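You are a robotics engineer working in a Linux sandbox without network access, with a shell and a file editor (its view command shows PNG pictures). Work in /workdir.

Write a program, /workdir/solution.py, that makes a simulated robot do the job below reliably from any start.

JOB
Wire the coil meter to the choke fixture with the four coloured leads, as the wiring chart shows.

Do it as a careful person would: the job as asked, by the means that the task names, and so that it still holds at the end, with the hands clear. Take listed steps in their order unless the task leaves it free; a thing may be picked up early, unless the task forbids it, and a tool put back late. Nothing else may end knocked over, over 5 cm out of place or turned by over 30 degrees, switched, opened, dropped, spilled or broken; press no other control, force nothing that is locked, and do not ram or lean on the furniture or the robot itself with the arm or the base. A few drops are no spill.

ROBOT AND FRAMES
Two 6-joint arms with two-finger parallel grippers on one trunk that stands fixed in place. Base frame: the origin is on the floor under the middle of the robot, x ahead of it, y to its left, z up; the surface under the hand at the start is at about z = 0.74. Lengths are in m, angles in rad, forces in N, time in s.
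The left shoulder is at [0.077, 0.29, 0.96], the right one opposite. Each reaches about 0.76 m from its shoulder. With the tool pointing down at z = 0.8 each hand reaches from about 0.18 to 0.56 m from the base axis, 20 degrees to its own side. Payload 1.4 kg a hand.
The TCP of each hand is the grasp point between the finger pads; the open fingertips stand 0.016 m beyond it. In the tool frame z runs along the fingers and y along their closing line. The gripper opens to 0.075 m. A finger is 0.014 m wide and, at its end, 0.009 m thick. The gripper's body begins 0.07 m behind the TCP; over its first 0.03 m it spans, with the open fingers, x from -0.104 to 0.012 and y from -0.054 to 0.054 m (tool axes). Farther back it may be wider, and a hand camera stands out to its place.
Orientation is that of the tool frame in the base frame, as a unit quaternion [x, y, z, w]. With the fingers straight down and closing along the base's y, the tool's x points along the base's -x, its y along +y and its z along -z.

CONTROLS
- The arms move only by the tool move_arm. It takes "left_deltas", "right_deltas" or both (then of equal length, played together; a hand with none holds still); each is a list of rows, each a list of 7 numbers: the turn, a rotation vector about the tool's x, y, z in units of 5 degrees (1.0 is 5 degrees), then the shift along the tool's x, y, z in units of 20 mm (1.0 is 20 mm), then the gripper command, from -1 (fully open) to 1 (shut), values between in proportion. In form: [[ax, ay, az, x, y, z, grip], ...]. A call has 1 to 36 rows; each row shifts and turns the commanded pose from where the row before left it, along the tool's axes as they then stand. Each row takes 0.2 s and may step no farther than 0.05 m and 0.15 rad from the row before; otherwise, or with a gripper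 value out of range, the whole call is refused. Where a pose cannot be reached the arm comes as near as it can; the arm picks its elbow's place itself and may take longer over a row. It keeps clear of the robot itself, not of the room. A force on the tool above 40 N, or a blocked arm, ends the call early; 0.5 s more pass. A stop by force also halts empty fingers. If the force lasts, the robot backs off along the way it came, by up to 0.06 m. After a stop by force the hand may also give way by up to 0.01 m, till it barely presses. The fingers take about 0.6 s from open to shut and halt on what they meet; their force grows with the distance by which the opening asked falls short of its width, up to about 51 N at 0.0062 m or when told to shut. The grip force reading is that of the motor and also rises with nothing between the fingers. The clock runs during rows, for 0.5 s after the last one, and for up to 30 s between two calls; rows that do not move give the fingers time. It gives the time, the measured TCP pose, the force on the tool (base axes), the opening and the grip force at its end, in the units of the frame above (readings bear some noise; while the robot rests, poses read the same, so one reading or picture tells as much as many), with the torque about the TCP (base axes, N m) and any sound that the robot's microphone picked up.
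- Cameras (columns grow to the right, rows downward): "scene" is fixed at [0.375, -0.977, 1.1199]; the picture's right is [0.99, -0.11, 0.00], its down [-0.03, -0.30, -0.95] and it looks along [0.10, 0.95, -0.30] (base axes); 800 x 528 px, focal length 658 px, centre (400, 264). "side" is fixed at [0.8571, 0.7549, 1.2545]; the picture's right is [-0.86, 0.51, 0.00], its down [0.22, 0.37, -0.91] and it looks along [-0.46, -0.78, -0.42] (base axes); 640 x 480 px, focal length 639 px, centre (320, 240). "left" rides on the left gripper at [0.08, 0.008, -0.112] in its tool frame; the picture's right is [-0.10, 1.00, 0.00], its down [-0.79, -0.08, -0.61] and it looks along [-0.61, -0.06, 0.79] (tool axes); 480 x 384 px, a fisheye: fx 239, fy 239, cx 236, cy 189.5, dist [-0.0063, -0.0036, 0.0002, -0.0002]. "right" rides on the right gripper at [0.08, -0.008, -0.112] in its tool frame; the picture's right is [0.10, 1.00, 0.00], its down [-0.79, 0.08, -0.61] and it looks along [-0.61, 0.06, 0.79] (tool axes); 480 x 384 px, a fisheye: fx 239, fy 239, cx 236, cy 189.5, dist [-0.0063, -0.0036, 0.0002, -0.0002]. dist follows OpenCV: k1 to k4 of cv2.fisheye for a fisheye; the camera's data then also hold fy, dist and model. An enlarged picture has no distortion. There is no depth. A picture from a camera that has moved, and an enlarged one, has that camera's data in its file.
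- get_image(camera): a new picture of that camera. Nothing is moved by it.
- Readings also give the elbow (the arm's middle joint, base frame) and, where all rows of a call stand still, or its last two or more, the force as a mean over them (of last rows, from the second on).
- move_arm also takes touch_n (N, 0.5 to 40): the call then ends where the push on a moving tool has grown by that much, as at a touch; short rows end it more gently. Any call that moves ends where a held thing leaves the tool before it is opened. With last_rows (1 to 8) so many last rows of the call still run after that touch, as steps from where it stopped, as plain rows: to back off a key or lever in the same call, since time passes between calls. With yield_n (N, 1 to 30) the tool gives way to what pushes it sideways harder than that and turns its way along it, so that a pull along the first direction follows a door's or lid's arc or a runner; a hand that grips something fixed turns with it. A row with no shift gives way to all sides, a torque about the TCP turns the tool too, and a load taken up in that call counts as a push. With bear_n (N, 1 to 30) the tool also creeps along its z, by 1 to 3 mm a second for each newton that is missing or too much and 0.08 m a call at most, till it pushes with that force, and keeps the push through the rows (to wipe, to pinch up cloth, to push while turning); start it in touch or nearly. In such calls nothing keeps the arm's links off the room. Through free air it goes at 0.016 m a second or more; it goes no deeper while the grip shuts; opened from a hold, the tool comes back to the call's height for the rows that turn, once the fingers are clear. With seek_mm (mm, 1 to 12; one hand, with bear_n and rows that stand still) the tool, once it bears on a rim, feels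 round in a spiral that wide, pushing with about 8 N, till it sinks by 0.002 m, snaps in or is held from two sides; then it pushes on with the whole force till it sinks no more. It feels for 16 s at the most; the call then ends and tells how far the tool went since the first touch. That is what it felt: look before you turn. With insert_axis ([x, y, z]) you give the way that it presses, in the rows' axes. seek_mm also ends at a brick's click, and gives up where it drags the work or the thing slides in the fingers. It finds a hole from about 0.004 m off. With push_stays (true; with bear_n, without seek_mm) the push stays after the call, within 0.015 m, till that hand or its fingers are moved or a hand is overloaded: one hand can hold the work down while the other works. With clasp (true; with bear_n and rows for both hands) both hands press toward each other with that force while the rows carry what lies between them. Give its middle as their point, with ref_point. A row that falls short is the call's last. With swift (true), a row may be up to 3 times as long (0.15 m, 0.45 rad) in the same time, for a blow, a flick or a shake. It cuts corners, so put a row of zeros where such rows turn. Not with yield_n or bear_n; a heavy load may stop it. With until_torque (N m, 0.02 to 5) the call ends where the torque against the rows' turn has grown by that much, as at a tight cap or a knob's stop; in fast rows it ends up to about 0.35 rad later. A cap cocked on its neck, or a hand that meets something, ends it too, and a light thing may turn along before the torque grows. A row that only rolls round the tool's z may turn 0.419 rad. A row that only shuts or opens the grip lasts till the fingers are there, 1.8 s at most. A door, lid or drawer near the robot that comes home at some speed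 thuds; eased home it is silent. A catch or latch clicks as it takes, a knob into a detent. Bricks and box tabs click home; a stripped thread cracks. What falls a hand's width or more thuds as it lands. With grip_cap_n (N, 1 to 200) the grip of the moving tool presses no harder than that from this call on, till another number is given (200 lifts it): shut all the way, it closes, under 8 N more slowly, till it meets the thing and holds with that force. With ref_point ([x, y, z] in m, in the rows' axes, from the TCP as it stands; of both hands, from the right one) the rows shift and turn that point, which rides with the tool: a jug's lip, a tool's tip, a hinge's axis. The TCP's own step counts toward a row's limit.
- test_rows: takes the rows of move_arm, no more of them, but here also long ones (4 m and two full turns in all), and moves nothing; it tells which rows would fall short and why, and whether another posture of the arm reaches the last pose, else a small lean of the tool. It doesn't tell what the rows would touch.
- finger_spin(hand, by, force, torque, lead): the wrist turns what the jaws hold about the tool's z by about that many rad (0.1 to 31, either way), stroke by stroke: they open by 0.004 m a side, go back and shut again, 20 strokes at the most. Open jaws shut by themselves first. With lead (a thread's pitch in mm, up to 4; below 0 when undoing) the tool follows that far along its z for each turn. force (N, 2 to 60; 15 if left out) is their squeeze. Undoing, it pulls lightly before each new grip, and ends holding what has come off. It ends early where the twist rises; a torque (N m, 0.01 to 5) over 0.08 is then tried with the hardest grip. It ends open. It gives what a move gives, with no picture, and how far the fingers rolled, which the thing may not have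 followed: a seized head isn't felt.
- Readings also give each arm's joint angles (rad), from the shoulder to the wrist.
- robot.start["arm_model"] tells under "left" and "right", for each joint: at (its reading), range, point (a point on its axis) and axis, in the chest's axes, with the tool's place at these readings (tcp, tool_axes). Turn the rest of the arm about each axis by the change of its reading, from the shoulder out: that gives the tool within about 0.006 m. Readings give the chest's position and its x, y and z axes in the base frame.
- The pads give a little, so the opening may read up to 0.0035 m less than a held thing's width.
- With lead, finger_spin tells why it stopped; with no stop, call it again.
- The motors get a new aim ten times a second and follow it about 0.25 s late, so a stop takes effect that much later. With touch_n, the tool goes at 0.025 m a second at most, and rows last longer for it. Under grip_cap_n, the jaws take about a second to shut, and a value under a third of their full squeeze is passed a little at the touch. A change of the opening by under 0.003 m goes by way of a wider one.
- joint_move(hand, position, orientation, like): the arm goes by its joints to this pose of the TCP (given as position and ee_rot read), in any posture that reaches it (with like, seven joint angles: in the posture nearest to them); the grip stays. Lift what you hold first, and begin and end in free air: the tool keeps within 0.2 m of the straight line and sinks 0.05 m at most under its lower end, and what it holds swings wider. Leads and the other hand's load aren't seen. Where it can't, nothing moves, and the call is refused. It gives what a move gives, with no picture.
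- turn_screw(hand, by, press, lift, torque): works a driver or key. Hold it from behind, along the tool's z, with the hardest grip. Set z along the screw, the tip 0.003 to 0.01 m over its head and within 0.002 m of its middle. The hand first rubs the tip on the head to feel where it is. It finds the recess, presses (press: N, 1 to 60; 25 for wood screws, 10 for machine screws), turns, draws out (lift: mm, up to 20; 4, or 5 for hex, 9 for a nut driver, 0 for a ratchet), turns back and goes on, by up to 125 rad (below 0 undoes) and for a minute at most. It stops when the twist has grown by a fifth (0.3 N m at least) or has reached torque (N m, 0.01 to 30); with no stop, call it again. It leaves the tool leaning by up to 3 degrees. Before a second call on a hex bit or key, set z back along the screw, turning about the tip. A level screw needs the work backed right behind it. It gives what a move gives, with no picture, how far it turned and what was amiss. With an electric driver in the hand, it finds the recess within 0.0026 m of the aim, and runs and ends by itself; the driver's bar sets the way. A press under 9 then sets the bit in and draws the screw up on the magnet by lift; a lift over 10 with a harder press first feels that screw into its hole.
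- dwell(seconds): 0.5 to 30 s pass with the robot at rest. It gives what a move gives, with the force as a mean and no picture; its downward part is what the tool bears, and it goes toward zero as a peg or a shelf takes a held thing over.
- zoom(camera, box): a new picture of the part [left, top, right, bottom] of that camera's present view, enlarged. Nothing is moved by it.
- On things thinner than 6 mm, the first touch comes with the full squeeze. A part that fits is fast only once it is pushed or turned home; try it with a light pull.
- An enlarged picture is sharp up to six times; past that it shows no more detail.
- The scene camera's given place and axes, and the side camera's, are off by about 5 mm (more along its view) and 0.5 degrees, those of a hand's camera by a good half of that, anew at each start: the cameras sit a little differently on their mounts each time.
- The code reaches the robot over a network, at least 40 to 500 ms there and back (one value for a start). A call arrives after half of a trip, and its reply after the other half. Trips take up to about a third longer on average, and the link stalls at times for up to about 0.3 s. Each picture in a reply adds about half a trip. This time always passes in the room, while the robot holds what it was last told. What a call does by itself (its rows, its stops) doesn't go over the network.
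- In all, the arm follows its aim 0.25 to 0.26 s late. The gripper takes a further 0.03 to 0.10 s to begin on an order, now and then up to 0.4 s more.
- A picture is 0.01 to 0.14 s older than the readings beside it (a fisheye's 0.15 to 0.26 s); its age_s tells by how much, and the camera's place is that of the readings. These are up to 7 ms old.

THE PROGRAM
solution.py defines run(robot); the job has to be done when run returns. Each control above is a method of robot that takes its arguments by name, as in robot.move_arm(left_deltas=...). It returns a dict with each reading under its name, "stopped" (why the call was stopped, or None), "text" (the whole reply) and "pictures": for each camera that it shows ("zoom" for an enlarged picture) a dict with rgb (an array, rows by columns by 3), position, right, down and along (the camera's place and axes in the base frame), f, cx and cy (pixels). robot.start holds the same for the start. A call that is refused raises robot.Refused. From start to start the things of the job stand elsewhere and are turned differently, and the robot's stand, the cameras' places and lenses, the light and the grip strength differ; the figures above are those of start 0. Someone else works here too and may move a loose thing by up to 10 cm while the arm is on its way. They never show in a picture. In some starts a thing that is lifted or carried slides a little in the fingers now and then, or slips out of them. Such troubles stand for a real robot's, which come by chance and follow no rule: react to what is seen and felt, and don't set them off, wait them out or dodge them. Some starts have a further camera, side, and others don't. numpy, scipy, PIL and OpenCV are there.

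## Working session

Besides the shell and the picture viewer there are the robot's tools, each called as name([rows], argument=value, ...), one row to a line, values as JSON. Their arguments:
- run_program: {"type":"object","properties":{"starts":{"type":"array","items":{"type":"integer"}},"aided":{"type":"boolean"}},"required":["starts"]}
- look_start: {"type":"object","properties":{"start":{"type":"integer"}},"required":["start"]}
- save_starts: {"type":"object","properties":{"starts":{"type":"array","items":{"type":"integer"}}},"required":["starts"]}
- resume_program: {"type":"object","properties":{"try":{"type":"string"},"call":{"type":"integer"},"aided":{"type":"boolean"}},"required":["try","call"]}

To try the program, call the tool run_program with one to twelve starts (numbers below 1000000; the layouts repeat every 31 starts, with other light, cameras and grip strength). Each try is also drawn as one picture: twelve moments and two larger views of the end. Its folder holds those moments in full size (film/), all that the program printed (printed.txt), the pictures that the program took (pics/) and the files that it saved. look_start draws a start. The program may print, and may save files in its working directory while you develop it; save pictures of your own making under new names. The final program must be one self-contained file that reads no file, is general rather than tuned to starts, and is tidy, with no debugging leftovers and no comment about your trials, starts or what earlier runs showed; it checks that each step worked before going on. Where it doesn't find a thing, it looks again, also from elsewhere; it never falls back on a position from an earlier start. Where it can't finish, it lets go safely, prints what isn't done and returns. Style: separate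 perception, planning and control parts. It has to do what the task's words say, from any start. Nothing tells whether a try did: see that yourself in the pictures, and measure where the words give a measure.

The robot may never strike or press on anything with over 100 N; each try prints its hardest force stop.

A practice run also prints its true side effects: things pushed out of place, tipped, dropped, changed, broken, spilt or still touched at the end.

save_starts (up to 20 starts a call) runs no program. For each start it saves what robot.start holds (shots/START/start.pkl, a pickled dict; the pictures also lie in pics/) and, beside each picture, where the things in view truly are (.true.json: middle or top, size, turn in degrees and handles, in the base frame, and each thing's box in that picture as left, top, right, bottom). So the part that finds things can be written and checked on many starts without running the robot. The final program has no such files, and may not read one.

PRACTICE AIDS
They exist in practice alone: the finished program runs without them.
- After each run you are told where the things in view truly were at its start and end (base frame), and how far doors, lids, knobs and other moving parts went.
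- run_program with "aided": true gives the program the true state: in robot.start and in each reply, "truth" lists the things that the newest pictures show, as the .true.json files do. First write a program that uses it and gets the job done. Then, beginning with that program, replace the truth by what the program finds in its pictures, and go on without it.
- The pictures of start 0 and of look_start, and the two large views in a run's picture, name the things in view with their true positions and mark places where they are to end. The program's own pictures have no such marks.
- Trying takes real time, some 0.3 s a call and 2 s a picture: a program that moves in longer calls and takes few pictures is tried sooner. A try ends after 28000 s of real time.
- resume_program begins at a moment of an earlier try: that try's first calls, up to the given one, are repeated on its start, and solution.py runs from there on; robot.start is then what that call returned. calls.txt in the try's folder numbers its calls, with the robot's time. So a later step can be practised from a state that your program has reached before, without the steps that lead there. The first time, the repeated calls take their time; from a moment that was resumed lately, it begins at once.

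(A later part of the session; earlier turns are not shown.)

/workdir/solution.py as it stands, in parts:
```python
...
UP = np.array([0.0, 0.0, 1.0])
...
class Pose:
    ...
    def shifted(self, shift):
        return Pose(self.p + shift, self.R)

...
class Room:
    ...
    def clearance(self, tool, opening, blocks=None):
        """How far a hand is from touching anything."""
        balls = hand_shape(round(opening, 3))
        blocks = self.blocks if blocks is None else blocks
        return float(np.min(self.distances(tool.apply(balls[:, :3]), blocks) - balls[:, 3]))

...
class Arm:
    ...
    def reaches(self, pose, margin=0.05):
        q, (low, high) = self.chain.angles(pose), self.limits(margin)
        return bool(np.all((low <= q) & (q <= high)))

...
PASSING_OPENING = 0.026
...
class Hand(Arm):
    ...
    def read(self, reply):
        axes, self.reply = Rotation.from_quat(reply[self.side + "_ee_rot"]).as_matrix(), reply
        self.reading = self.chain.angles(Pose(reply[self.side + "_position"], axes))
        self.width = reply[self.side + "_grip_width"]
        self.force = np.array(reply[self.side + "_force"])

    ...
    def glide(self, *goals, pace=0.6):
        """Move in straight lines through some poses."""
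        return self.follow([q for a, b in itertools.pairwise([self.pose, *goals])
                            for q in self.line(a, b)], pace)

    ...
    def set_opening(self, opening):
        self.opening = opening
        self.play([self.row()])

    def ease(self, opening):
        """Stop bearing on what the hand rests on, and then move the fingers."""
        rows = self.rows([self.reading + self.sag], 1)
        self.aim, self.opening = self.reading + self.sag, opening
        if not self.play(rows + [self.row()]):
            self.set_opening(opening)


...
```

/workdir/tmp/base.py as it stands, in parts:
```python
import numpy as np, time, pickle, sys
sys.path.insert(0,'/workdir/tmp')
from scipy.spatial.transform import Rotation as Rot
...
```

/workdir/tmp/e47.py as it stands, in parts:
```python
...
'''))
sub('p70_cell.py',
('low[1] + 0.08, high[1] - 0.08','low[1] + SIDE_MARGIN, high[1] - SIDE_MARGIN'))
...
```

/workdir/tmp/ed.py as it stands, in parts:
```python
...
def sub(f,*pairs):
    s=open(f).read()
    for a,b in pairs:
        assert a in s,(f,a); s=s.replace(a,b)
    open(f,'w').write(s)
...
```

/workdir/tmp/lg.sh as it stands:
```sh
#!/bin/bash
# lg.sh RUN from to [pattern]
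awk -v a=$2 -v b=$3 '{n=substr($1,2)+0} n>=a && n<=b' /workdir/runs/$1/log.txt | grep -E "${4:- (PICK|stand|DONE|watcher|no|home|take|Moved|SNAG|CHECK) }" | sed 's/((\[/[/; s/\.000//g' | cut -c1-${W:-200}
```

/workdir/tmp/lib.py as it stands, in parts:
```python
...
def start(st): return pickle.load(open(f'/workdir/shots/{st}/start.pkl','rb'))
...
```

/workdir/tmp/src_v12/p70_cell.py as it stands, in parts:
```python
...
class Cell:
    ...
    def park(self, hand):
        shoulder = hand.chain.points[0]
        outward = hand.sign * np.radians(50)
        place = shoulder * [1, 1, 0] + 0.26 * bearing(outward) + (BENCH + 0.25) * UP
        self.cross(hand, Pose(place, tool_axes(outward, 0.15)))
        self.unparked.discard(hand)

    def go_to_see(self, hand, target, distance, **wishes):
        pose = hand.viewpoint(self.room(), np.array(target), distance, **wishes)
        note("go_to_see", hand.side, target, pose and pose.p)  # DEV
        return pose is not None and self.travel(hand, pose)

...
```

```bash
cd /workdir; cat src/p75_handling.py
```

```text
# ======================================================================
# Control: taking and laying down
# ======================================================================

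class Handling:
    """One hand's work with the loose plugs of one lead."""

    def __init__(self, cell, hand, colour, held=None):
        self.cell, self.hand, self.colour, self.held = cell, hand, colour, held

    def take(self, track, grip):
        """Grip a lying plug; False if that failed."""
        cell, hand = self.cell, self.hand
        cell.forget(self.colour, track)
        room, more = cell.room(self.colour), 2 * abs(grip.aside)
        plug = taking_pose(hand, room, track, grip, 0.001) or levelled(track.pose)
        hand.opening = more + next((
            opening for opening in (0.03, 0.024)
            if opening + more <= hand.WIDE
            and room.clearance(grip_pose(plug, grip), opening + more, room.lying + room.boxes) > 0.003), 0.019)
        cell.travel(hand, grip_pose(plug, grip, 0.04))
        return self.close_on(widened(track, [0.001, 0.005, 0.005], [0.12, 0.05]), grip)

    def close_on(self, track, grip):
        """Set the open fingers down round a plug, guided by the camera, and shut them."""
        hand, room, resting = self.hand, self.cell.room(self.colour), False
        for step in range(7):
            view = hand.look(track.pose.p, 0.075)
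            seen = sight_plug(view, self.colour, track, hand.fingers)
            plug = seen and taking_pose(hand, room, seen, grip, -0.002, 0.5)
            if plug is None:
                break
            track, pose, goal = seen, hand.pose, grip_pose(plug, grip)
            while not (step or grip.aside) and hand.opening > 0.02 and leads_beside(view, plug, hand.opening):
                hand.opening -= 0.0055
            play = hand.opening / 2 - PLUG_RADIUS - abs(grip.aside)
            above, aside, along = np.abs(plug.local(pose.p) - plug.local(goal.p))
            askew = pose.gap(goal)[1]
            note("take", resting, along * 1e3, aside * 1e3, above * 1e3, askew * 57.3, plug.p, angle_between(plug.R[:, 2], track.pose.R[:, 2]) * 57.3, truth(self.colour))  # DEV
            astride = resting and aside < play + 0.001
            if astride and aside < 0.003 and along < 0.003 + 0.001 * step and askew < 0.3:
                opening = hand.opening
                hand.ease(0)
                if hand.holds_plug and (grip.aside or hand.width < 2.1 * PLUG_RADIUS):
                    self.held = squared(pose.inverse() @ levelled(track.pose))
                    return True
                hand.set_opening(max(opening, PASSING_OPENING))
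                break
            if astride:
                hand.glide(goal.shifted(0.003 * UP))
            if astride or (not resting and aside < 0.7 * play and askew < 0.1 and above < 0.025):
                resting = hand.touch_down(goal)
                rise = hand.pose.p[2] - goal.p[2]
                if rise > 0.008:
                    break
                track, resting = track._replace(pose=track.pose.shifted(resting * rise * UP)), True
            else:
                resting = False
                if not hand.glide(goal.shifted(0.016 * UP)):
                    break
            track = widened(track, [0.0003, 0.002, 0.003], [0.08, 0.05])
        self.cell.remember(self.colour, [track])
        hand.glide(hand.pose.shifted(0.03 * UP))
        return False

    def take_cable(self, hold, grip):
        """Grip the cable where it lies on the bench; False if that failed."""
        hand = self.hand
        hand.opening = 0.018
        self.cell.travel(hand, grip_pose(hold, grip, 0.04))
        for _ in range(2):
            hold = cable_at(hand.look(hold.p, 0.09), self.colour, hold)
            if hold is None or not hand.glide(grip_pose(hold, grip, 0.016)):
                return False
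        hand.touch_down(grip_pose(hold, grip))
        hand.ease(0)
        note("CABLE", hold.p, hand.pose.p, hand.width * 1e3)  # DEV
        if hand.width < 0.0007:
            self.let_go()
        return hand.opening == 0

    def drag(self, place, grip, length):
        """Lift the held cable until its plug hangs, and lay it down backwards so that the plug trails."""
        tool = grip_pose(place, grip, 0.004)
        self.cell.carry(self.hand, tool.shifted(length * (UP + 0.6 * place.R[:, 2])), tool, height=length + 0.03)
        self.let_go(length)

    def lay_out(self, anchor, mate, landing, spot, grip, held_back=None):
        """Raise the held lead and let it down again, with its plug over a spot; False if that failed."""
        hand = self.hand
        onward = run_in(hand, self.cell.room(), grip_pose(spot, grip), spot.R[:, 2])
        return hand.carry(hoisting_path(hand, hand.pose, anchor, mate, landing, onward), held_back, 0.06)

    def keep_on_bench(self, landing, spot, grip):
        """Look at a lead just laid out, and lay it out farther in while it hangs over an edge of the bench."""
        cell, hand = self.cell, self.hand
        for _ in range(2):
            hand.glide(lookout(hand, spot, grip))
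            view = hand.look()
            cable = cable_points(view, self.colour)
            inward = way_in(cell.bench, cable[np.linalg.norm(cable - spot.p, axis=1) < 0.35])
            note("EDGE", self.colour, inward, landing, len(cell.plugs_in(view, self.colour)), truth(self.colour))  # DEV
            if not inward.any() or cell.plugs_in(view, self.colour):
                break
            landing = landing + inward
            if not self.lay_out(landing, None, landing, spot, grip):
                break
        hand.carry(hand.line(hand.pose, grip_pose(spot, grip, 0.008)))

    def hoist(self, anchor, mate, spot, grip):
        """Draw the held lead out from under or beside a box, and lay its plug on a spot.

        The other hand holds the far side of the box down, and feels if the box comes along.
        A pull from beyond the lead's length means that it has hooked into another lead.
        """
        cell, hand = self.cell, self.hand
        helper, kind = hand.partner, cell.box_near(anchor)
        rest = cell.hold_down(helper, kind)
        cell.disturbed.setdefault(kind, cell.estimate.box(kind))

        def held_back():
            helper.read(hand.reply)
            note("HELPER", (helper.pose.p - rest) * 1e3, helper.force)  # DEV
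            box_moved = np.linalg.norm(helper.pose.p - rest) > 0.025
            hooked = np.linalg.norm(anchor - hand.pose.p) > LEAD_REACH and hand.strain > 2 * hand.SNAG_STRAIN
            return hooked or hand.force @ unit(anchor - hand.pose.p) > (0.4 if box_moved else 1) * MOST_PULL

        landing = np.array([cell.bench.front + 0.1, spot.p[1] - 0.06 * hand.sign, BENCH])
        freed = self.lay_out(anchor, mate, landing, spot, grip, held_back)
        helper.glide(helper.pose.shifted(0.04 * UP))
        helper.opening = helper.WIDE
        if freed and mate is None:
            self.keep_on_bench(landing, spot, grip)
        if freed:
            hand.touch_down(grip_pose(spot, grip))
        self.let_go()
        cell.estimate.loosen()
        cell.locate_box(kind, [hand])
        return freed

    def spread(self):
        """Push apart two plugs that are held side by side on the bench."""
        hand, down = self.hand, self.hand.pose
        hand.set_opening(hand.width + 0.007)
        hand.glide(down.shifted(0.02 * UP), pace=0.3)
        hand.set_opening(0)
        hand.touch_down(down.shifted(0.004 * UP))
        hand.set_opening(0.04)

    def set_down(self, spot, grip):
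        """Bring the held plug down on a spot, still holding it; False if it did not get there."""
        cell, hand = self.cell, self.hand
        tool = grip_pose(spot, grip)
        if not hand.holds_plug or not cell.carry(hand, *run_in(hand, cell.room(), tool, spot.R[:, 2])):
            return False
        hand.touch_down(tool)
        return hand.holds_plug

    def let_go(self, length=0.0):
        """Open the fingers and lift them off; the plug should be this far from them towards the robot."""
        hand = self.hand
        place = on_bench(hand.pose.p) - [0.7 * length, 0, 0]
        self.cell.remember(self.colour, [expected(lying_plug(place, np.pi), [0.01] * 3, [1, 1])])
        hand.ease(max(hand.width, PASSING_OPENING))
        hand.glide(hand.pose.shifted(0.03 * UP))

    def regrip(self, grip):
        """Change to the square grip on a plug just set down, swivelling it against the bench."""
        hand = self.hand
        plug = levelled(hand.pose @ held_pose(grip))
        hand.swivel([grip_pose(plug, Grip(tilt)) for tilt in np.linspace(grip.tilt, -0.08, 6)], plug.p, -3 * UP)
        self.held = held_pose(SQUARE_GRIP)
        note("REGRIP", hand.width * 1e3, hand.pose.p - grip_pose(plug, SQUARE_GRIP).p)  # DEV


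# ======================================================================
# Control: plugging in
# ======================================================================

class Plugging:
    """One hand's work at one socket, with the other hand's camera watching from the side."""

    def __init__(self, cell, hand, colour, kind):
        self.cell, self.hand, self.colour, self.kind = cell, hand, colour, kind
        self.watcher = hand.partner
        self.azimuth = self.held = self.socket = self.watching_poses = None

    def aim_for(self, held):
        """Choose the direction from which to plug in with this grip; False if there is none."""
        cell = self.cell
        self.held, self.socket = held, cell.socket(self.colour, self.kind)
        self.azimuth = plugging_azimuth(self.hand, cell.room(self.colour, self.kind),
                                        cell.estimate.box(self.kind), self.socket, held)
        return self.azimuth is not None

    def tool_over(self, height):
        return plugging_pose(self.socket, self.azimuth, self.held, height)

    def look(self, by_labels=False):
        """The hand's own close view of the socket, and the box in it (None if it is not there)."""
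        cell, kind = self.cell, self.kind
        box = cell.estimate.box(kind)
        plate = cell.socket(self.colour, kind) + box.R @ [BOX_FRONT, 0, -kind.plate]
        view, box = cell.view_of_box(self.hand, kind, 0.42 * (plate + self.hand.pose.p) + 0.16 * box.p,
                                     0.15, by_labels)
        if box is not None:
            self.socket = cell.socket(self.colour, kind, box)
        return view, box

    def watch(self):
        """The watching hand's close view of the socket, placed in the box's frame; or None."""
        view, box = self.cell.view_of_box(self.watcher, self.kind, self.socket + 0.015 * UP, 0.17, False)
        return box and view.placed(box.inverse() @ view.pose)

    def move_watcher(self):
        pose = next(self.watching_poses, None)
        note("watcher", pose and pose.p)  # DEV
        return pose is not None and self.cell.cross(self.watcher, pose)

    def measure_held(self, by_labels):
        """Find where the plug is in the hand, by both cameras; False if the socket is not seen.

        A plug that is held by the very fingertips need not be square between them.
        """
        hand, side_view = self.hand, self.watch()
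        view, box = self.look(by_labels)
        if box is None:
            if by_labels or side_view is None:
                return False
            box, self.socket = self.cell.estimate.box(self.kind), self.cell.socket(self.colour, self.kind)
        fingers = Fingers(Pose(np.zeros(3)), hand.width)
        track = side_view and sight_plug(side_view.placed(hand.pose.inverse() @ box @ side_view.pose), self.colour,
                                         expected(self.held, [0.004, 0.0006, 0.004], [0.015, 0.25]), fingers, 0.5)
        if track is None and self.move_watcher():
            return self.measure_held(False)
        track = track or expected(self.held, [0.0003, 0.0006, 0.003], [0.015, 0.01])
        if held_pose(PLUGGING_GRIP).local(track.pose.p)[0] < -0.003:
            track = widened(track, [0, 0.001, 0], [0.06, 0])
        track = sight_plug(view.placed(hand.mount), self.colour, track, fingers, 0.45) or track
        self.held = track.pose
        return True

    def straighten(self, tip):
        """Set the tip of a slanting plug into the socket, and swivel the plug upright about it."""
        hand, height = self.hand, tip[2] - self.socket[2]
        if height > -0.0015:
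            hand.press(tip, [(height + 0.002, 0), (height + 0.003, 2.5)])
        self.held = straightened(self.held)
        hand.swivel([self.tool_over(-0.005)], self.socket, -3 * (UP + bearing(self.azimuth)))

    def push_in(self, tip):
        """Push the plug down to the socket's first stop, gently until its tip has found the hole."""
        height = tip[2] - self.socket[2]
        depth = height + PIN_LENGTH - FIRST_STOP
        stages = [(height + 0.002, 0), (height + 0.005, 1.5), (depth, 3.5), (depth + 0.002, STAND_FORCE)]
        self.hand.press(tip, [stage for stage in stages if stage[0] > 0], depth)

    def stand(self):
        """Bring the held plug into the socket until it stands there; False if that failed."""
        hand, room = self.hand, self.cell.room(self.colour, self.kind)
        self.watching_poses = itertools.islice(self.watcher.watching_poses(room, self.socket, self.azimuth), 0, 9, 3)
        self.move_watcher()
        misses, pushed, tolerance, most_slant, enough = 0, False, 0.001, 0.13, 0.007
        for step in range(18):
            if not hand.holds_plug or not self.measure_held(step == 0):
                return False
            tip = tip_of(hand.pose @ self.held)
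            height, miss = tip[2] - self.socket[2], np.linalg.norm((tip - self.socket)[:2])
            lean = angle_between((hand.pose @ straightened(self.held)).R[:, 2], -UP)
            entered = height < -0.003 or (height < -0.0015 and miss < 0.0015)
            note("stand", self.colour, self.kind.name, "tip", (tip - self.socket) @ rotation(self.azimuth * UP) * 1e3, "lean", (hand.pose @ self.held).R[:, 2] @ rotation(self.azimuth * UP)[:, :2] * 57.3, "held", held_pose(PLUGGING_GRIP).local(self.held.p) * 1e3, slant(self.held) * 57.3, truth(self.colour))  # DEV
            if height < -enough:
                return True
            if pushed and entered:
                enough = max(enough - 0.001, 0.0045)
            if pushed and not entered:
                misses, pushed = misses + 1, False
                hand.glide(hand.pose.shifted(0.005 * UP))
                if misses == 3:
                    return False
            elif entered or (height < 0.006 and miss < tolerance and lean < 0.06):
                pushed = slant(self.held) < (0.05 if pushed else most_slant)
                if pushed:
                    self.push_in(tip)
                else:
                    self.straighten(tip)
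                    most_slant += 0.03
            elif can_plug(hand, room, self.socket, self.azimuth, self.held) or self.aim_for(self.held):
                hand.settle(self.tool_over(0.012 if height > 0.025 else 0.003))
                tolerance = min(tolerance + 0.00015, 0.002)
            else:
                return False
        return False

    def come_to(self):
        """Bring the open hand before the plug that stands in the socket; False if it cannot get there."""
        if not self.aim_for(held_pose(PLUGGING_GRIP)):
            return False
        self.hand.opening = PASSING_OPENING
        self.cell.travel(self.hand, self.tool_over(0.01).shifted(-0.03 * bearing(self.azimuth)))
        return self.look(by_labels=True)[1] is not None

    def draw_back(self):
        self.hand.glide(self.hand.pose.shifted(0.015 * UP - 0.035 * bearing(self.azimuth)))

    def pull_out(self):
        """Grip the plug in the socket and draw it out; False if the hand does not get it."""
        hand = self.hand
        for _ in range(3):
            hand.glide(self.tool_over(FIRST_STOP - PIN_LENGTH))
            self.look()
            if hand.pose.gap(self.tool_over(FIRST_STOP - PIN_LENGTH))[0] < 0.002:
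                break
        hand.set_opening(0)
        level, out = hand.pose.p[2], False
        for force in UNPLUG_FORCE * np.array([1, 1.2, 1.4]):
            if hand.holds_plug and not out:
                hand.press(self.socket, [(-0.002, -0.5 * force), (-0.004, -force)], hand.pose.p[2] - level - 0.022)
                out = hand.pose.p[2] > level + 0.013
                note("PULL", force, (hand.pose.p[2] - level) * 1e3, hand.force, hand.width)  # DEV
        if not (out and hand.holds_plug):
            hand.ease(PASSING_OPENING)
            self.draw_back()
            self.cell.inspect(self.kind)
            return False
        del self.cell.standing[self.colour, self.kind]
        hand.glide(hand.pose.shifted(0.03 * UP))
        return True

    def right(self, gap):
        """Turn the gripped plug upright: one that looks too high leans away, pushed over by its cable."""
        if gap > LEANING_GAP:
            lean = min((gap - FIRST_STOP) * LEAN_PER_GAP, 0.2)
            self.hand.glide(self.hand.pose.turned(rotation(lean * np.cross(bearing(self.azimuth), UP)),
                                                  self.socket - 0.5 * PIN_LENGTH * UP), pace=0.3)

    def press_home(self):
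        """Grip the standing plug steeply and press it until it snaps in."""
        hand, room, free_sag = self.hand, self.cell.room(self.colour, self.kind), self.hand.sag
        forces = iter((HOME_FORCE, 1.3 * HOME_FORCE, 1.6 * HOME_FORCE))
        gap, moves = FIRST_STOP, 0
        grip = homing_pose(hand, room, self.socket, self.azimuth)
        grip = grip and grip.shifted(-self.socket)
        while grip and moves < 10:
            goal = grip.shifted(self.socket)
            miss, slack = goal.local(hand.pose.p), 0.0006 * max(moves - 2, 0)
            note("home", self.colour, self.kind.name, gap * 1e3, miss * 1e3, truth(self.colour))  # DEV
            if moves == 0 or abs(miss[1]) > 0.0015 + slack or np.linalg.norm(miss) > 0.004 + slack:
                hand.glide(goal)
                moves += 1
            else:
                force = next(forces, None)
                if force is None:
                    break
                hand.set_opening(0)
                if hand.holds_plug:
                    hand.sag = free_sag
                    self.right(gap)
                    hand.press(self.socket, [(0.5 * gap, 0.5 * force), (gap, force)], gap)
                hand.set_opening(PASSING_OPENING)
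            view, box = self.look()
            gap = box and standing_gap(view, self.colour, self.socket, hand.fingers)
            if gap is None or gap < SEATED_GAP:
                break
        hand.sag = free_sag
        self.draw_back()
        note("DONE", self.colour, self.kind.name, gap and gap * 1e3, truth(self.colour))  # DEV
        self.cell.standing[self.colour, self.kind] = FIRST_STOP if gap is None else gap
```

```bash
cd /workdir; cat src/p80_job.py src/p90_dev.py
```

```text
# ======================================================================
# Control: the job
# ======================================================================

class Job:
    """The steps of the job."""

    PATIENCE = 3600

    def __init__(self, cell):
        self.cell = cell
        self.failed, self.used, self.misses, self.snags = [], [], 0, 0
        self.middle = np.mean([cell.estimate.box(kind).p[1] for kind in KINDS])
        self.homes = {colour: np.mean([track.pose.p[1] for track in cell.lying[colour]] or [self.middle])
                      for colour in COLOURS}
        self.order = sorted(COLOURS, key=self.rank)

    def rank(self, colour):
        """Free leads go from the outside in, and leave room for caught ones, whose side goes first."""
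        aside = self.homes[colour] - self.middle
        side_waits = not any(aside * (self.homes[other] - self.middle) > 0 for other in self.cell.caught)
        return (side_waits, 1, abs(aside)) if colour in self.cell.caught else (side_waits, 0, -abs(aside))

    def boxes_for(self, colour):
        """The boxes, the one nearer to where a lead first lay first."""
        return sorted(KINDS, key=lambda kind: abs(self.cell.estimate.box(kind).p[1] - self.homes[colour]))

    def hands_for(self, colour):
        """The hands, the one on the side where a lead first lay first."""
        return sorted(self.cell.hands, key=lambda hand: hand.sign * (self.middle - self.homes[colour]))

    def undone(self):
        return [(colour, kind) for colour in self.order for kind in self.boxes_for(colour)
                if self.cell.standing.get((colour, kind), 1) > SEATED_GAP]

    def errand(self, colour, kind):
        cell = self.cell
        return Errand(cell.socket(colour, kind), cell.mate(colour, kind), cell.cables[colour], self.used, cell.bench)

    def untried(self, picks):
        """The first of some picks that has not failed before; or None."""
        return next((pick for pick in picks if not any(
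            (pick.arm, pick.grip) == (old.arm, old.grip)
            and np.linalg.norm(pick.track.pose.p - old.track.pose.p) < 0.012 for old in self.failed)), None)

    def take(self, colour, picks):
        """Grip a plug by the first untried one of some picks: that pick, and its handling if it worked."""
        pick = self.untried(picks)
        if pick is None:
            return None, None
        note("PICK", colour, pick.arm.side, pick.track.pose.p, heading(pick.track.pose.R[:, 2]) * 57.3, round(pick.grip.tilt * 57.3), "rev" * pick.grip.reversed, "regrip" * pick.regrip, pick.spot and (pick.spot.p, heading(pick.spot.R[:, 2]) * 57.3), truth(colour))  # DEV
        handling = Handling(self.cell, pick.arm, colour)
        if handling.take_cable(pick.track.pose, pick.grip) if pick.length else handling.take(pick.track, pick.grip):
            self.misses = 0
            return pick, handling
        self.failed.append(pick)
        self.misses += 1
        return pick, None

    def draw_out(self, colour, kind, tracks):
        """Lift a lead clear of what holds it, and lay it out in the open; False if there is no way to try."""
        cell, errand, anchor = self.cell, self.errand(colour, kind), self.cell.caught.get(colour)
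        note("DRAW", colour, anchor)  # DEV
        if anchor is not None:
            tracks = sorted(tracks, key=lambda track: abs(levelled(track.pose).local(anchor)[1]))
        pick, handling = self.take(colour, hoisting_picks(self.hands_for(colour), cell.room(colour), errand, tracks))
        if handling:
            anchor = on_bench(pick.track.pose.p) if anchor is None else anchor
            if handling.hoist(anchor, errand.mate, pick.spot, pick.grip):
                cell.caught.pop(colour, None)
            elif pick.arm.snagged:
                self.failed.append(pick)
        return pick is not None

    def unplug(self, colour, kind):
        """Pull a lead's one plugged end out again, and lay the lead out in the open."""
        cell = self.cell
        note("UNPLUG", colour, kind.name, truth(colour))  # DEV
        for hand in self.hands_for(colour):
            plugging = Plugging(cell, hand, colour, kind)
            spot = side_spot(hand, cell.room(colour), self.errand(colour, kind), PLUGGING_GRIP)
            if spot and plugging.come_to():
                if plugging.pull_out():
                    anchor = cell.caught.pop(colour, on_bench(hand.pose.p))
                    Handling(cell, hand, colour).hoist(anchor, None, spot, PLUGGING_GRIP)
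                return

    def drag(self, colour, kind, _):
        """Bring a plug into the open by its cable; False if there is no way to try."""
        cell = self.cell
        for track in cell.lying[colour]:
            place = track.pose.apply([0, 0, -0.06])
            hand = next((h for h in cell.hands_near(place) if cell.go_to_see(h, place, 0.3)), None)
            if hand:
                cell.notice_leads(hand.look())
            note("DRAG", colour, track.pose.p, [(h.p, w) for h, w in cable_holds(cell.cables[colour], track.pose.p)])  # DEV
            pick, handling = self.take(colour, dragging_picks(
                cell.hands_near(place), cell.room(colour), self.errand(colour, kind),
                cable_holds(cell.cables[colour], track.pose.p)))
            if handling:
                cell.forget(colour, track)
                handling.drag(pick.spot, pick.grip, pick.length)
            if pick:
                return True
        return False

    def spread(self, colour, _, tracks):
        """Push a plug and its close neighbour apart; False if there is no way to try."""
        note("SPREAD", colour)  # DEV
        pick, handling = self.take(colour, spreading_picks(self.cell.hands, self.cell.room(colour), tracks))
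        if handling:
            handling.spread()
            handling.let_go()
        return pick is not None

    def plug_in(self, handling, kind):
        """Plug in the held plug, or else lay it down in a new way."""
        cell, hand, colour = self.cell, handling.hand, handling.colour
        plugging, origin = Plugging(cell, hand, colour, kind), levelled(hand.pose @ handling.held)
        self.used.append(origin)
        if not (plugging.aim_for(handling.held) and cell.carry(hand, plugging.tool_over(0.035))):
            handling.let_go()
        elif plugging.stand():
            hand.set_opening(PASSING_OPENING)
            plugging.press_home()
        else:
            hand.glide(hand.pose.shifted(0.03 * UP))
            room, grip = cell.room(colour), Grip(PLUGGING_GRIP.tilt + np.clip(slant(plugging.held), 0, 1))
            spots = laying_spots(room, self.errand(colour, kind), origin)
            handling.set_down(next((spot for spot in spots if can_take(hand, room, spot, grip, 0.008)), origin), grip)
            handling.let_go()
            cell.locate_box(kind, [hand])

    def bring(self, colour, kind, tracks):
        """Take a loose plug to its socket on a box, or a step towards that; False if there is no way to try."""
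        cell = self.cell
        pick, handling = self.take(colour, possible_picks(cell.hands, cell.room(colour), cell.estimate.box(kind),
                                                          self.errand(colour, kind), tracks))
        if handling:
            pick.arm.snagged = False
            self.used += [pick.spot] if pick.spot else []
            if pick.spot and not (handling.set_down(pick.spot, pick.grip) and pick.regrip):
                handling.let_go()
            else:
                if pick.regrip:
                    handling.regrip(pick.grip)
                self.plug_in(handling, kind)
            if pick.arm.snagged:
                self.snags += 1
                culprit = cell.estimate.box(cell.box_near(pick.track.pose.p))
                cell.caught[colour] = nearest_foot(culprit, pick.track.pose.apply([0, 0, -0.1]))
        return pick is not None

    def connect(self, colour, kind):
        """Bring a loose end of a lead into its socket on a box; False if that did not come about.

        The first end goes in only once the second lies where it can be taken afterwards.
        """
        cell = self.cell
        self.failed, self.used, self.misses, self.snags = [], [], 0, 0
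        for count in range(8):
            if (colour, kind) in cell.standing or (self.snags == 2 and cell.loose_count(colour) == 1):
                break
            if max(hand.reply["clock"] for hand in cell.hands) > self.PATIENCE:
                raise CannotFinish("an hour has not been enough")
            tracks = cell.locate_plugs(colour)
            freeing = [self.spread, self.drag] if count % 2 else [self.drag, self.spread]
            steps = [*freeing, self.bring] if self.misses == 2 else [self.bring, *freeing]
            open_ends = sum(in_the_open(cell.hands, cell.room(colour), track) for track in tracks)
            note("END", colour, kind.name, len(tracks), open_ends)  # DEV
            if colour in cell.caught or (count < 3 and cell.loose_count(colour) == 2 > open_ends):
                steps.insert(0, self.draw_out)
            if not any(step(colour, kind, tracks) for step in steps):
                break
        note("NOPICK", colour, kind.name, truth(colour)) if (colour, kind) not in self.cell.standing else 0  # DEV
        return (colour, kind) in cell.standing

    def wire(self, colour):
        """Bring both ends of a lead into their sockets; where that fails, lay it out and begin again."""
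        cell, kinds = self.cell, self.boxes_for(colour)
        for count in range(3):
            plugged = [kind for kind in kinds if (colour, kind) in cell.standing]
            if count and plugged:
                self.unplug(colour, plugged[0])
            elif count:
                self.draw_out(colour, kinds[0], cell.locate_plugs(colour))
            if all(self.connect(colour, kind) for kind in kinds):
                return

    def press_again(self, colour, kind, anew):
        """Go back to a plug that stands in its socket but is not home; press it, or pull it and set it in anew."""
        for hand in self.cell.hands_near(self.cell.socket(colour, kind)):
            plugging = Plugging(self.cell, hand, colour, kind)
            if plugging.come_to():
                if not anew:
                    plugging.press_home()
                elif plugging.pull_out():
                    self.plug_in(Handling(self.cell, hand, colour, plugging.held), kind)
                return

    def work(self):
        """Plug everything in and inspect it, and go over what is amiss again."""
        for count in range(5):
            for colour, kind in self.undone():
                if (colour, kind) in self.cell.standing:
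                    self.press_again(colour, kind, count == 3)
            for colour in self.order:
                self.wire(colour)
            self.cell.put_back()
            for kind in KINDS:
                self.cell.inspect(kind)
            if not self.undone():
                return


def run(robot):
    robot = Recorder(robot)  # DEV
    cell, job = Cell(robot), None
    try:
        cell.survey()
        resumed(cell, robot)  # DEV
        job = Job(cell)
        dev_job(job)  # DEV
        job.work()
    except (CannotFinish, robot.Refused) as trouble:
        print("Stopped early:", trouble)
    for hand in cell.hands:
        if hand.opening == 0:
            hand.set_opening(PASSING_OPENING)
        if hand in cell.unparked:
            cell.park(hand)
    if job is None:
        print("Not done: no lead is plugged in.")
    for colour, kind in job.undone() if job else ():
        print(f"Not done: the {colour} lead is not home in socket "
              f"{kind.sockets[cell.wiring[colour][kind]]} of the {kind.name}.")
    print("cpu", int(time.process_time()))  # DEV


import time, pickle, sys
np.set_printoptions(precision=3, suppress=True, linewidth=250)
LIMIT = 1300
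RESUME = 51
FORCE_UNPLUG = False
TEST_PUT = False
TEST_EDGE = False
TEST_HOIST = 0
STOP_AFTER = None
DEVSTATE = {"calls": 0, "truth": [], "log": None, "clock": 0}


def _short(x):
    if isinstance(x, (float, np.floating)):
        return f"{x:.3f}" if abs(x) < 2 else f"{x:.1f}"
    if isinstance(x, np.ndarray):
        return "[" + " ".join(f"{v:.3f}" if np.abs(x).max() < 1.3 else f"{v:.1f}" for v in x.ravel()) + "]"
    if isinstance(x, (list, tuple)):
        return "(" + " ".join(map(_short, x)) + ")"
    return str(x)


def note(*a):
    if DEVSTATE["log"] is None:
        DEVSTATE["log"] = open("log.txt", "w")
    print(f"#{DEVSTATE['calls']} {DEVSTATE['clock']:.0f}s", *map(_short, a), file=DEVSTATE["log"], flush=True)


def odd(reply):
    return [l for l in reply["text"].split("\n") if not l.startswith(("left_", "right_", "chest", "clock", "left joints", "right joints", "truth"))] or ""


def truth(colour):
    return [(np.array(t["centre"]), t.get("yaw"), t.get("tilt")) for t in DEVSTATE["truth"] if t["name"] == colour + " plug"]


def record(hand, view):
    with open("views.pkl", "ab") as f:
        pickle.dump(dict(call=DEVSTATE["calls"], side=hand.side, p=view.pose.p, R=view.pose.R, reading=hand.reading, state=hand.estimate.state.copy(),
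                         mount=(hand.mount.p, hand.mount.R), width=hand.width, truth=DEVSTATE["truth"]), f)


class Recorder:
    def __init__(self, robot):
        self._robot, self.start, self.Refused = robot, robot.start, robot.Refused
        self.resumed = "arm_model" not in robot.start or robot.start.get("clock", 0) > 3
        if self.resumed:
            saved = pickle.load(open(f"/workdir/shots/{RESUME}/start.pkl", "rb"))
            self.start = {**saved, **robot.dwell(seconds=0.5)}
            self.start["pictures"] = {**saved["pictures"], **{side: robot.get_image(camera=side)["pictures"][side] for side in ("left", "right")}}

    def __getattr__(self, name):
        def call(**kw):
            reply = getattr(self._robot, name)(**kw)
            DEVSTATE["calls"] += 1
            if DEVSTATE["calls"] == LIMIT:
                raise CannotFinish("dev limit")
            DEVSTATE["clock"] = reply.get("clock", DEVSTATE["clock"])
            if reply.get("pictures") and "truth" in reply:
                DEVSTATE["truth"] = reply["truth"]
            return reply
        return call


def resumed(cell, robot):
    if robot.resumed:
        for kind in KINDS:
            for colour in COLOURS:
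                cell.standing[colour, kind] = 0.004
            cell.inspect(kind)
        for colour in COLOURS:
            if cell.loose_count(colour) < 2:
                cell.caught.pop(colour, None)
            cell.remember(colour, [])
        note("standing", [(c, k.name) for c, k in cell.standing])


def dev_job(job):
    cell = job.cell
    if TEST_PUT and cell.estimate.box(METER).p[0] > 0.47:
        kind, turn, shift = [(FIXTURE, 0.3, [0.05, -0.01, 0]), (METER, -0.3, [0.045, 0.02, 0])][int(cell.estimate.box(METER).p[1] > 0.15)]
        box = cell.estimate.box(kind)
        cell.disturbed[kind] = box.turned(rotation(turn * UP), box_middle(box)).shifted(shift)
    if TEST_EDGE and cell.estimate.box(METER).p[0] < 0.47:
        plain = Handling.lay_out
        Handling.lay_out = lambda self, anchor, mate, landing, spot, grip, held_back=None: plain(self, anchor, mate, landing - [0.17 * bool(held_back), 0, 0], spot, grip, held_back)
    if TEST_HOIST:
        Cell.hold_down = lambda self, hand, kind: hand.pose.p
        for k in range(TEST_HOIST):
            colour = ("green", "yellow")[k % 2]
            job.failed = []
            job.draw_out(colour, METER, cell.locate_plugs(colour))
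        raise CannotFinish("test over")
    if FORCE_UNPLUG:
        colour = job.order[0]
        kind = job.boxes_for(colour)[0]
        if job.connect(colour, kind):
            job.unplug(colour, kind)
    if job.cell.robot.resumed:
        job.homes = {"red": -0.3, "green": -0.4, "blue": 0.3, "yellow": 0.4}
        job.order = ["blue"]
```

```bash
cd /workdir; for s in 158 159 162; do echo "== $s"; grep -E "heard|stopped" runs/038_start$s/log.txt | cut -c1-190; done; W=200 tmp/lg.sh 038_start158 440 520 " (PICK|DONE|SNAG|DRAW|EDGE|UNPLUG|NOPICK|stand) "; echo; W=200 tmp/lg.sh 038_start159 100 175 " (PICK|DONE|SNAG|DRAW|EDGE|UNPLUG|NOPICK|HELPER|PUT|TUG) "
```

```text
== 158
#73 123s play left 28 [0.503 0.148 0.814] strain 0.806 F (-1.300 -0.300 0.400) w 0.011 (heard: snap)
#116 196s play left 28 [0.474 -0.039 0.800] strain 0.309 F (3.5 -3.7 0.800) w 0.011 (heard: snap)
#226 383s play left 27 [0.507 0.079 0.813] strain 1.093 F (-2.4 1.200 0.600) w 0.012 (heard: snap)
#283 476s play left 38 [0.477 -0.149 0.797] strain 1.396 F (-1.400 2.2 0.100) w 0.011 (heard: snap)
#322 543s play right 25 [0.481 -0.189 0.802] strain 0.471 F (-1.200 -0.500 -0.700) w 0.011 (heard: snap)
#371 626s play right 31 [0.500 0.036 0.806] strain 0.958 F (0.500 -0.300 2.5) w 0.012 (heard: snap)
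#425 716s play right 29 [0.469 -0.081 0.798] strain 0.671 F (1.300 0.900 1.100) w 0.011 (heard: snap)
#475 799s play left 2 [0.370 -0.041 0.812] strain 2.2 F (-1.100 1.000 -0.200) w 0.000 (stopped in row 1 (left hand): the held thing left the tool; the commanded pose is now the measured one)
#491 832s play right 30 [0.471 -0.082 0.824] strain 1.187 F (-0.800 0.200 -0.400) w 0.011 (heard: pop)
#579 978s play right 27 [0.479 -0.081 0.800] strain 0.348 F (-2.8 0.500 1.200) w 0.011 (heard: snap)
#665 1120s play left 30 [0.496 0.185 0.813] strain 0.983 F (-2.1 -0.400 0.900) w 0.011 (heard: snap)
== 159
#61 96s play right 24 [0.440 -0.227 0.800] strain 0.410 F (-1.200 0.400 1.700) w 0.011 (heard: snap)
#110 172s play right 28 [0.495 -0.013 0.814] strain 0.253 F (2.9 3.0 0.500) w 0.011 (heard: snap)
#140 221s play right 5 [0.448 -0.278 1.204] strain 3.8 F (1.200 -1.400 2.3) w 0.011 (heard: thud)
#224 351s play right 25 [0.476 -0.128 0.799] strain 0.073 F (0.800 0.700 2.0) w 0.011 (heard: snap)
#291 453s play right 39 [0.490 0.129 0.810] strain 1.274 F (-2.1 -1.500 0.900) w 0.011 (heard: snap)
#336 524s play left 29 [0.490 0.097 0.813] strain 0.973 F (0.200 -0.300 0.200) w 0.011 (heard: snap)
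#381 594s play left 35 [0.495 -0.099 0.800] strain 1.749 F (-1.700 2.2 0.000) w 0.011 (heard: snap)
#433 670s play left 31 [0.490 0.022 0.809] strain 1.492 F (1.100 -1.900 3.0) w 0.011 (heard: snap)
#501 768s play left 41 [0.427 -0.180 0.794] strain 1.735 F (-3.0 3.3 3.9) w 0.011 (heard: snap)
== 162
#61 108s play left 26 [0.492 0.164 0.814] strain 1.089 F (-1.200 0.500 0.300) w 0.011 (heard: snap)
#105 183s play left 32 [0.474 -0.025 0.798] strain 0.341 F (-1.400 0.500 1.600) w 0.011 (heard: snap)
#210 364s play left 29 [0.494 0.096 0.813] strain 1.503 F (-0.500 1.400 -0.500) w 0.011 (heard: snap)
#328 561s play left 28 [0.490 0.095 0.834] strain 1.128 F (-0.200 0.200 -0.600) w 0.011 (heard: pop)
#494 810s play left 31 [0.490 0.094 0.811] strain 1.773 F (-0.600 -0.800 1.700) w 0.011 (heard: snap)
#599 976s play right 22 [0.402 -0.158 0.799] strain 1.303 F (-1.100 -0.100 0.200) w 0.011 (heard: snap)
#645 1054s play right 32 [0.493 0.051 0.812] strain 0.233 F (-0.100 0.700 2.5) w 0.011 (heard: snap)
#693 1132s play right 24 [0.459 -0.064 0.800] strain 0.924 F (-1.300 -0.600 -0.200) w 0.011 (heard: snap)
#766 1249s play left 29 [0.488 0.197 0.812] strain 0.394 F (-0.300 0.900 0.900) w 0.011 (heard: snap)
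#805 1352s play right 27 [0.420 -0.127 0.798] strain 1.255 F (-0.800 0.100 1.600) w 0.011 (heard: snap)
#456 763s PICK red left [0.421 -0.066 0.752] -172.3 24  regrip ([0.364 -0.035 0.746] 180.0) ()
#483 815s NOPICK red meter ()
#483 815s UNPLUG red fixture ()

#113 175s DONE green meter -0.642 ()
#117 183s DRAW red [0.472 -0.272 0.740]
#117 183s PICK red right [0.327 -0.335 0.746] -156.9 24   ([0.380 -0.516 0.746] 180.0) ()
#132 208s TUG 5.1 [0.349 -0.321 0.803] [-0.700 0 -1.200] 11.2
#132 208s HELPER [0 0 0] [2.0 -0.7 7.2]
#133 209s TUG 2.1 [0.386 -0.307 0.841] [-0.300 0.200 -0.100] 11.2
#133 209s HELPER [-0.001 0.101 0.001] [1.2 -1.4 7.8]
#134 211s TUG 9.0 [0.432 -0.285 0.868] [-1.7 0.3 -0.7] 11.2
#134 211s HELPER [-0.001 0.101 0.001] [1.0 -1.2 9.9]
#135 212s TUG 30.4 [0.431 -0.282 0.899] [1.0 0.6 -8.4] 11.2
#135 212s HELPER [-0.001 0.101 0.001] [1.3 0.2 8.8]
#136 214s TUG 27.2 [0.437 -0.283 0.958] [0.4 -0.8 -8.0] 11.1
#136 214s HELPER [-0.102 0.102 0.101] [0.7 -0.1 8.6]
#137 216s TUG 29.1 [0.442 -0.280 1.015] [-0.1 -0.6 -8.7] 10.9
#137 216s HELPER [-0.208 0.106 0.105] [1.1 -0.6 6.2]
#138 218s TUG 33.7 [0.446 -0.277 1.066] [1.1 -1.3 -10.4] 11.0
#138 218s HELPER [2.6 5.7 0.7] [-0.3 0.4 9.7]
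#139 220s TUG 41.2 [0.442 -0.276 1.115] [1.7 -0.4 -10.6] 10.9
#139 220s HELPER [5.5 10.8 1.5] [0.2 2.1 10.9]
#140 221s TUG 3.8 [0.448 -0.278 1.204] [1.2 -1.4 2.3] 10.9
#140 221s HELPER [-1.5 4.3 -0.6] [-3.4 3.0 6.9]
#141 223s TUG 3.0 [0.450 -0.280 1.263] [-1.0 -0.5 -3.3] 10.9
#141 223s HELPER [-1.6 4.1 -0.3] [-2.4 2.1 8.1]
#142 224s TUG 5.1 [0.5 -0.3 1.3] [1.4 -0.2 1.4] 10.9
#142 224s HELPER [-1.7 3.9 -0.3] [-2.0 0.7 7.8]
#143 226s TUG 5.7 [0.4 -0.3 1.4] [0.200 0 -0.700] 10.9
#143 226s HELPER [-1.7 3.9 -0.3] [-1.2 1.8 9.1]
#144 227s TUG 5.3 [0.4 -0.4 1.4] [1.4 0.5 1.1] 10.9
#144 227s HELPER [-1.7 3.9 -0.3] [-1.4 1.6 8.0]
#145 229s TUG 5.5 [0.4 -0.4 1.4] [1.8 -0.9 2.6] 10.9
#145 229s HELPER [-1.7 3.9 -0.3] [-1.3 2.1 8.0]
#146 230s TUG 4.6 [0.4 -0.5 1.5] [-0.600 1 -0.200] 10.9
#146 230s HELPER [-1.7 3.9 -0.3] [-2.2 2.0 8.0]
#147 232s TUG 6.9 [0.4 -0.5 1.5] [-0.600 0.700 -1.200] 10.9
#147 232s HELPER [-1.7 3.9 -0.3] [-1.6 1.0 8.6]
#148 234s TUG 9.6 [0.4 -0.5 1.5] [0.200 -0.500 -0.500] 10.9
#148 234s HELPER [-1.7 3.9 -0.3] [-1.6 1.1 8.1]
#149 235s TUG 6.0 [0.4 -0.5 1.4] [0.200 -1.100 -0.400] 10.9
#149 235s HELPER [-1.7 3.9 -0.3] [-1.4 1.1 8.6]
#150 237s TUG 0.985 [0.4 -0.5 1.4] [-0.9 -0.7 -3.7] 10.9
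#150 237s HELPER [-1.7 3.9 -0.3] [-1.9 1.0 7.9]
#151 239s TUG 2.3 [0.4 -0.5 1.3] [-0.700 -0.500 -0.400] 10.9
#151 239s HELPER [-1.7 3.8 -0.3] [-2.0 0.5 8.5]
#152 240s TUG 4.0 [0.400 -0.458 1.297] [1.4 0.4 1.0] 10.9
#152 240s HELPER [-1.7 3.8 -0.3] [-1.9 0.9 8.5]
#153 242s TUG 2.1 [0.438 -0.468 1.258] [0.300 0.400 1.100] 10.9
#153 242s HELPER [-1.8 3.8 -0.3] [-1.3 1.5 8.8]
#154 243s TUG 2.6 [0.475 -0.475 1.220] [-1.100 0.600 -1.100] 10.9
#154 243s HELPER [-1.7 3.8 -0.3] [-0.9 1.1 7.0]
#155 245s TUG 4.2 [0.513 -0.483 1.182] [-0.300 0.600 0.100] 10.9
#155 245s HELPER [-1.7 3.8 -0.3] [-0.5 1.0 8.2]
#156 246s TUG 5.2 [0.560 -0.493 1.130] [-2.0 0.4 -0.9] 10.9
#156 246s HELPER [-1.7 3.8 -0.3] [-1.9 1.8 8.5]
#157 248s TUG 4.7 [0.598 -0.502 1.090] [-1.7 0.6 -1.2] 10.9
#157 248s HELPER [-1.7 3.8 -0.3] [-1.3 1.4 8.0]
#158 250s TUG 2.7 [0.643 -0.512 1.048] [-2.5 0.9 -1.3] 10.9
#158 250s HELPER [-1.8 3.8 -0.3] [-2.7 1.3 7.5]
#159 251s TUG 5.8 [0.621 -0.514 0.997] [0.100 -0.200 -0.200] 10.9
#159 251s HELPER [-1.7 3.6 -0.3] [-1.7 0.9 7.7]
#160 252s TUG 6.0 [0.587 -0.514 0.956] [0.900 -0.400 -0.300] 11.2
#160 252s HELPER [-1.7 3.6 -0.3] [-2.0 1.0 7.7]
#161 254s TUG 4.0 [0.548 -0.514 0.907] [2.9 -0.8 -0.4] 11.2
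#161 254s HELPER [-1.7 3.6 -0.3] [-0.7 1.2 8.2]
#162 256s TUG 3.1 [0.515 -0.515 0.865] [0.8 1.4 0.0] 11.2
#162 256s HELPER [-1.7 3.6 -0.3] [0.1 1.2 7.4]
#163 257s TUG 3.4 [0.484 -0.515 0.825] [1.4 -0.4 -0.2] 11.2
#163 257s HELPER [-1.7 3.6 -0.3] [-0.9 1.2 7.6]
#164 258s TUG 2.5 [0.436 -0.516 0.783] [2.0 -0.6 -0.7] 11.2
#164 258s HELPER [-1.7 3.6 -0.3] [-1.9 1.2 8.5]
#165 260s TUG 11.7 [0.384 -0.520 0.769] [0.9 -0.6 1.8] 11.2
#165 260s HELPER [-1.7 3.6 -0.3] [-0.7 1.6 7.1]
#168 265s EDGE red [0 0 0] [0.380 -0.456 0.740] 1 ()
```

View /workdir/runs/038_start159/film.png

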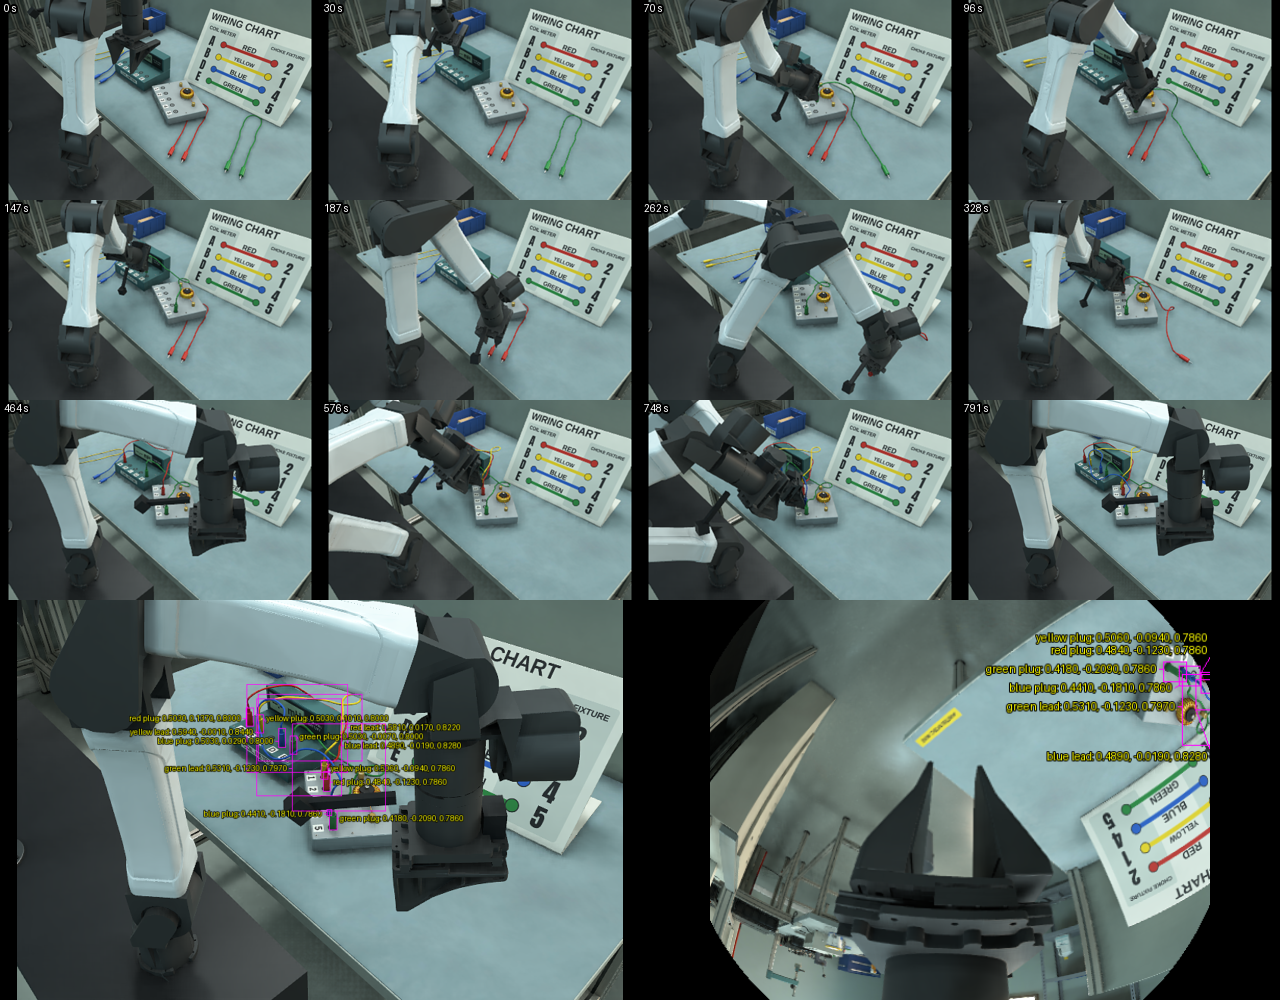

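```bash
cd /workdir; cp -r src tmp/src_v12b; cat tmp/ed.py; cat > tmp/e40.py <<'EOF'
import sys; sys.path.insert(0,'/workdir/tmp')
from ed import sub
sub('p70_cell.py', ('''    def go_to_see(self, hand''', '''    def withdraw(self):
        """Let go of what is still held, lowering it first as far as there is room, and park the hands."""
        for hand in self.hands:
            if hand.opening == 0:
                room, pose = self.room(), hand.pose
                while hand.reaches(lower := pose.shifted(-0.01 * UP)) and room.clearance(lower, hand.width) > 0.015:
                    pose = lower
                hand.glide(pose)
                hand.ease(PASSING_OPENING)
            if hand in self.unparked:
                self.park(hand)

    def go_to_see(self, hand'''))
sub('p80_job.py', ('''    except (CannotFinish, robot.Refused) as trouble:
        print("Stopped early:", trouble)
    for hand in cell.hands:
        if hand.opening == 0:
            hand.set_opening(PASSING_OPENING)
        if hand in cell.unparked:
            cell.park(hand)
''', '''    except (CannotFinish, robot.Refused, np.linalg.LinAlgError) as trouble:
        print("Stopped early:", trouble)
    cell.withdraw()
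'''))
EOF
python tmp/e40.py; python tmp/build.py final
cat > tmp/lint.py <<'EOF'
import ast,re,collections
s=open('/workdir/solution.py').read(); t=ast.parse(s)
for i,l in enumerate(s.splitlines(),1):
    if len(l)>120: print('long',i,len(l))
    if l!=l.rstrip(): print('trail',i)
    if re.search(r'\b(note|truth|record|time|DEV|pickle|open|start \d|tri(al|ed)|earlier run)\b',l): print('word',i,l.strip()[:110])
loads=collections.Counter()
for n in ast.walk(t):
    if isinstance(n,ast.Name) and isinstance(n.ctx,ast.Load): loads[n.id]+=1
    if isinstance(n,ast.Attribute) and isinstance(n.ctx,ast.Load): loads[n.attr]+=1
for n in ast.walk(t):
    if isinstance(n,(ast.FunctionDef,ast.ClassDef)) and not loads[n.name] and not n.name.startswith('__'): print('unused def',n.name)
    if isinstance(n,(ast.Import,ast.ImportFrom)):
        for a in n.names:
            if not loads[a.asname or a.name]: print('unused import',a.name)
    if isinstance(n,ast.Name) and isinstance(n.ctx,ast.Store) and not loads[n.id] and n.id!='_': print('unused name',n.id,n.lineno)
    if isinstance(n,ast.Attribute) and isinstance(n.ctx,ast.Store) and not loads[n.attr]: print('unused attr',n.attr,n.lineno)
    if isinstance(n,ast.FunctionDef):
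        l={m.id for m in ast.walk(n) if isinstance(m,ast.Name) and isinstance(m.ctx,ast.Load)}
        st={m.id for m in ast.walk(n) if isinstance(m,ast.Name) and isinstance(m.ctx,ast.Store)}|{a.arg for a in n.args.args}
        u=st-l-{'_','self'}
        if u: print('unused local',n.name,u)
import builtins
defined={m.id for m in ast.walk(t) if isinstance(m,ast.Name) and isinstance(m.ctx,ast.Store)}|{m.name for m in ast.walk(t) if isinstance(m,(ast.FunctionDef,ast.ClassDef,ast.ExceptHandler))}|{m.arg for m in ast.walk(t) if isinstance(m,ast.arg)}|{a.asname or a.name for m in ast.walk(t) if isinstance(m,(ast.Import,ast.ImportFrom)) for a in m.names}|set(dir(builtins))
print('undefined',{m.id for m in ast.walk(t) if isinstance(m,ast.Name)}-defined)
for m in re.finditer(r'(\n+)# =+\n# (.*)\n',s): print(len(m.group(1))-1,m.group(2))
print([s[:m.start()].count('\n') for m in re.finditer(r'\n{4,}',s)])
EOF
python tmp/lint.py
```

```text
import os
os.chdir('/workdir/src')
def sub(f,*pairs):
    s=open(f).read()
    for a,b in pairs:
        assert a in s,(f,a); s=s.replace(a,b)
    open(f,'w').write(s)
def between(f,a,b,new):
    s=open(f).read(); i=s.index(a); j=s.index(b,i) if b else len(s); open(f,'w').write(s[:i]+new+s[j:])
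2694 lines
word 1483 """Ways to take a lead by its cable and lay its plug in the open."""
word 2065 """Look at the plugs on a box, from several sides if need be, and note how each sits."""
word 2137 """Set the open fingers down round a plug, guided by the camera, and shut them."""
word 2401 """Bring the open hand before the plug that stands in the socket; False if it cannot get there."""
word 2532 """Lift a lead clear of what holds it, and lay it out in the open; False if there is no way to try."""
word 2546 """Pull a lead's one plugged end out again, and lay the lead out in the open."""
word 2558 """Bring a plug into the open by its cable; False if there is no way to try."""
unused local bar_candidates {'count'}
undefined set()
1 Geometry
4 Geometry: the arm's joints
0 Perception: pictures
2 Perception: letters and digits
2 Perception: the meter and the fixture
2 Perception: the fingers
2 Perception: the plugs
2 Perception: the wiring chart
2 Perception: where the hands and the boxes truly are
2 Planning: room for the hands
2 Planning: taking, turning over and plugging in
2 Control: one hand
2 Control: looking and getting about
2 Control: taking and laying down
2 Control: plugging in
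2 Control: the job
[95]
```

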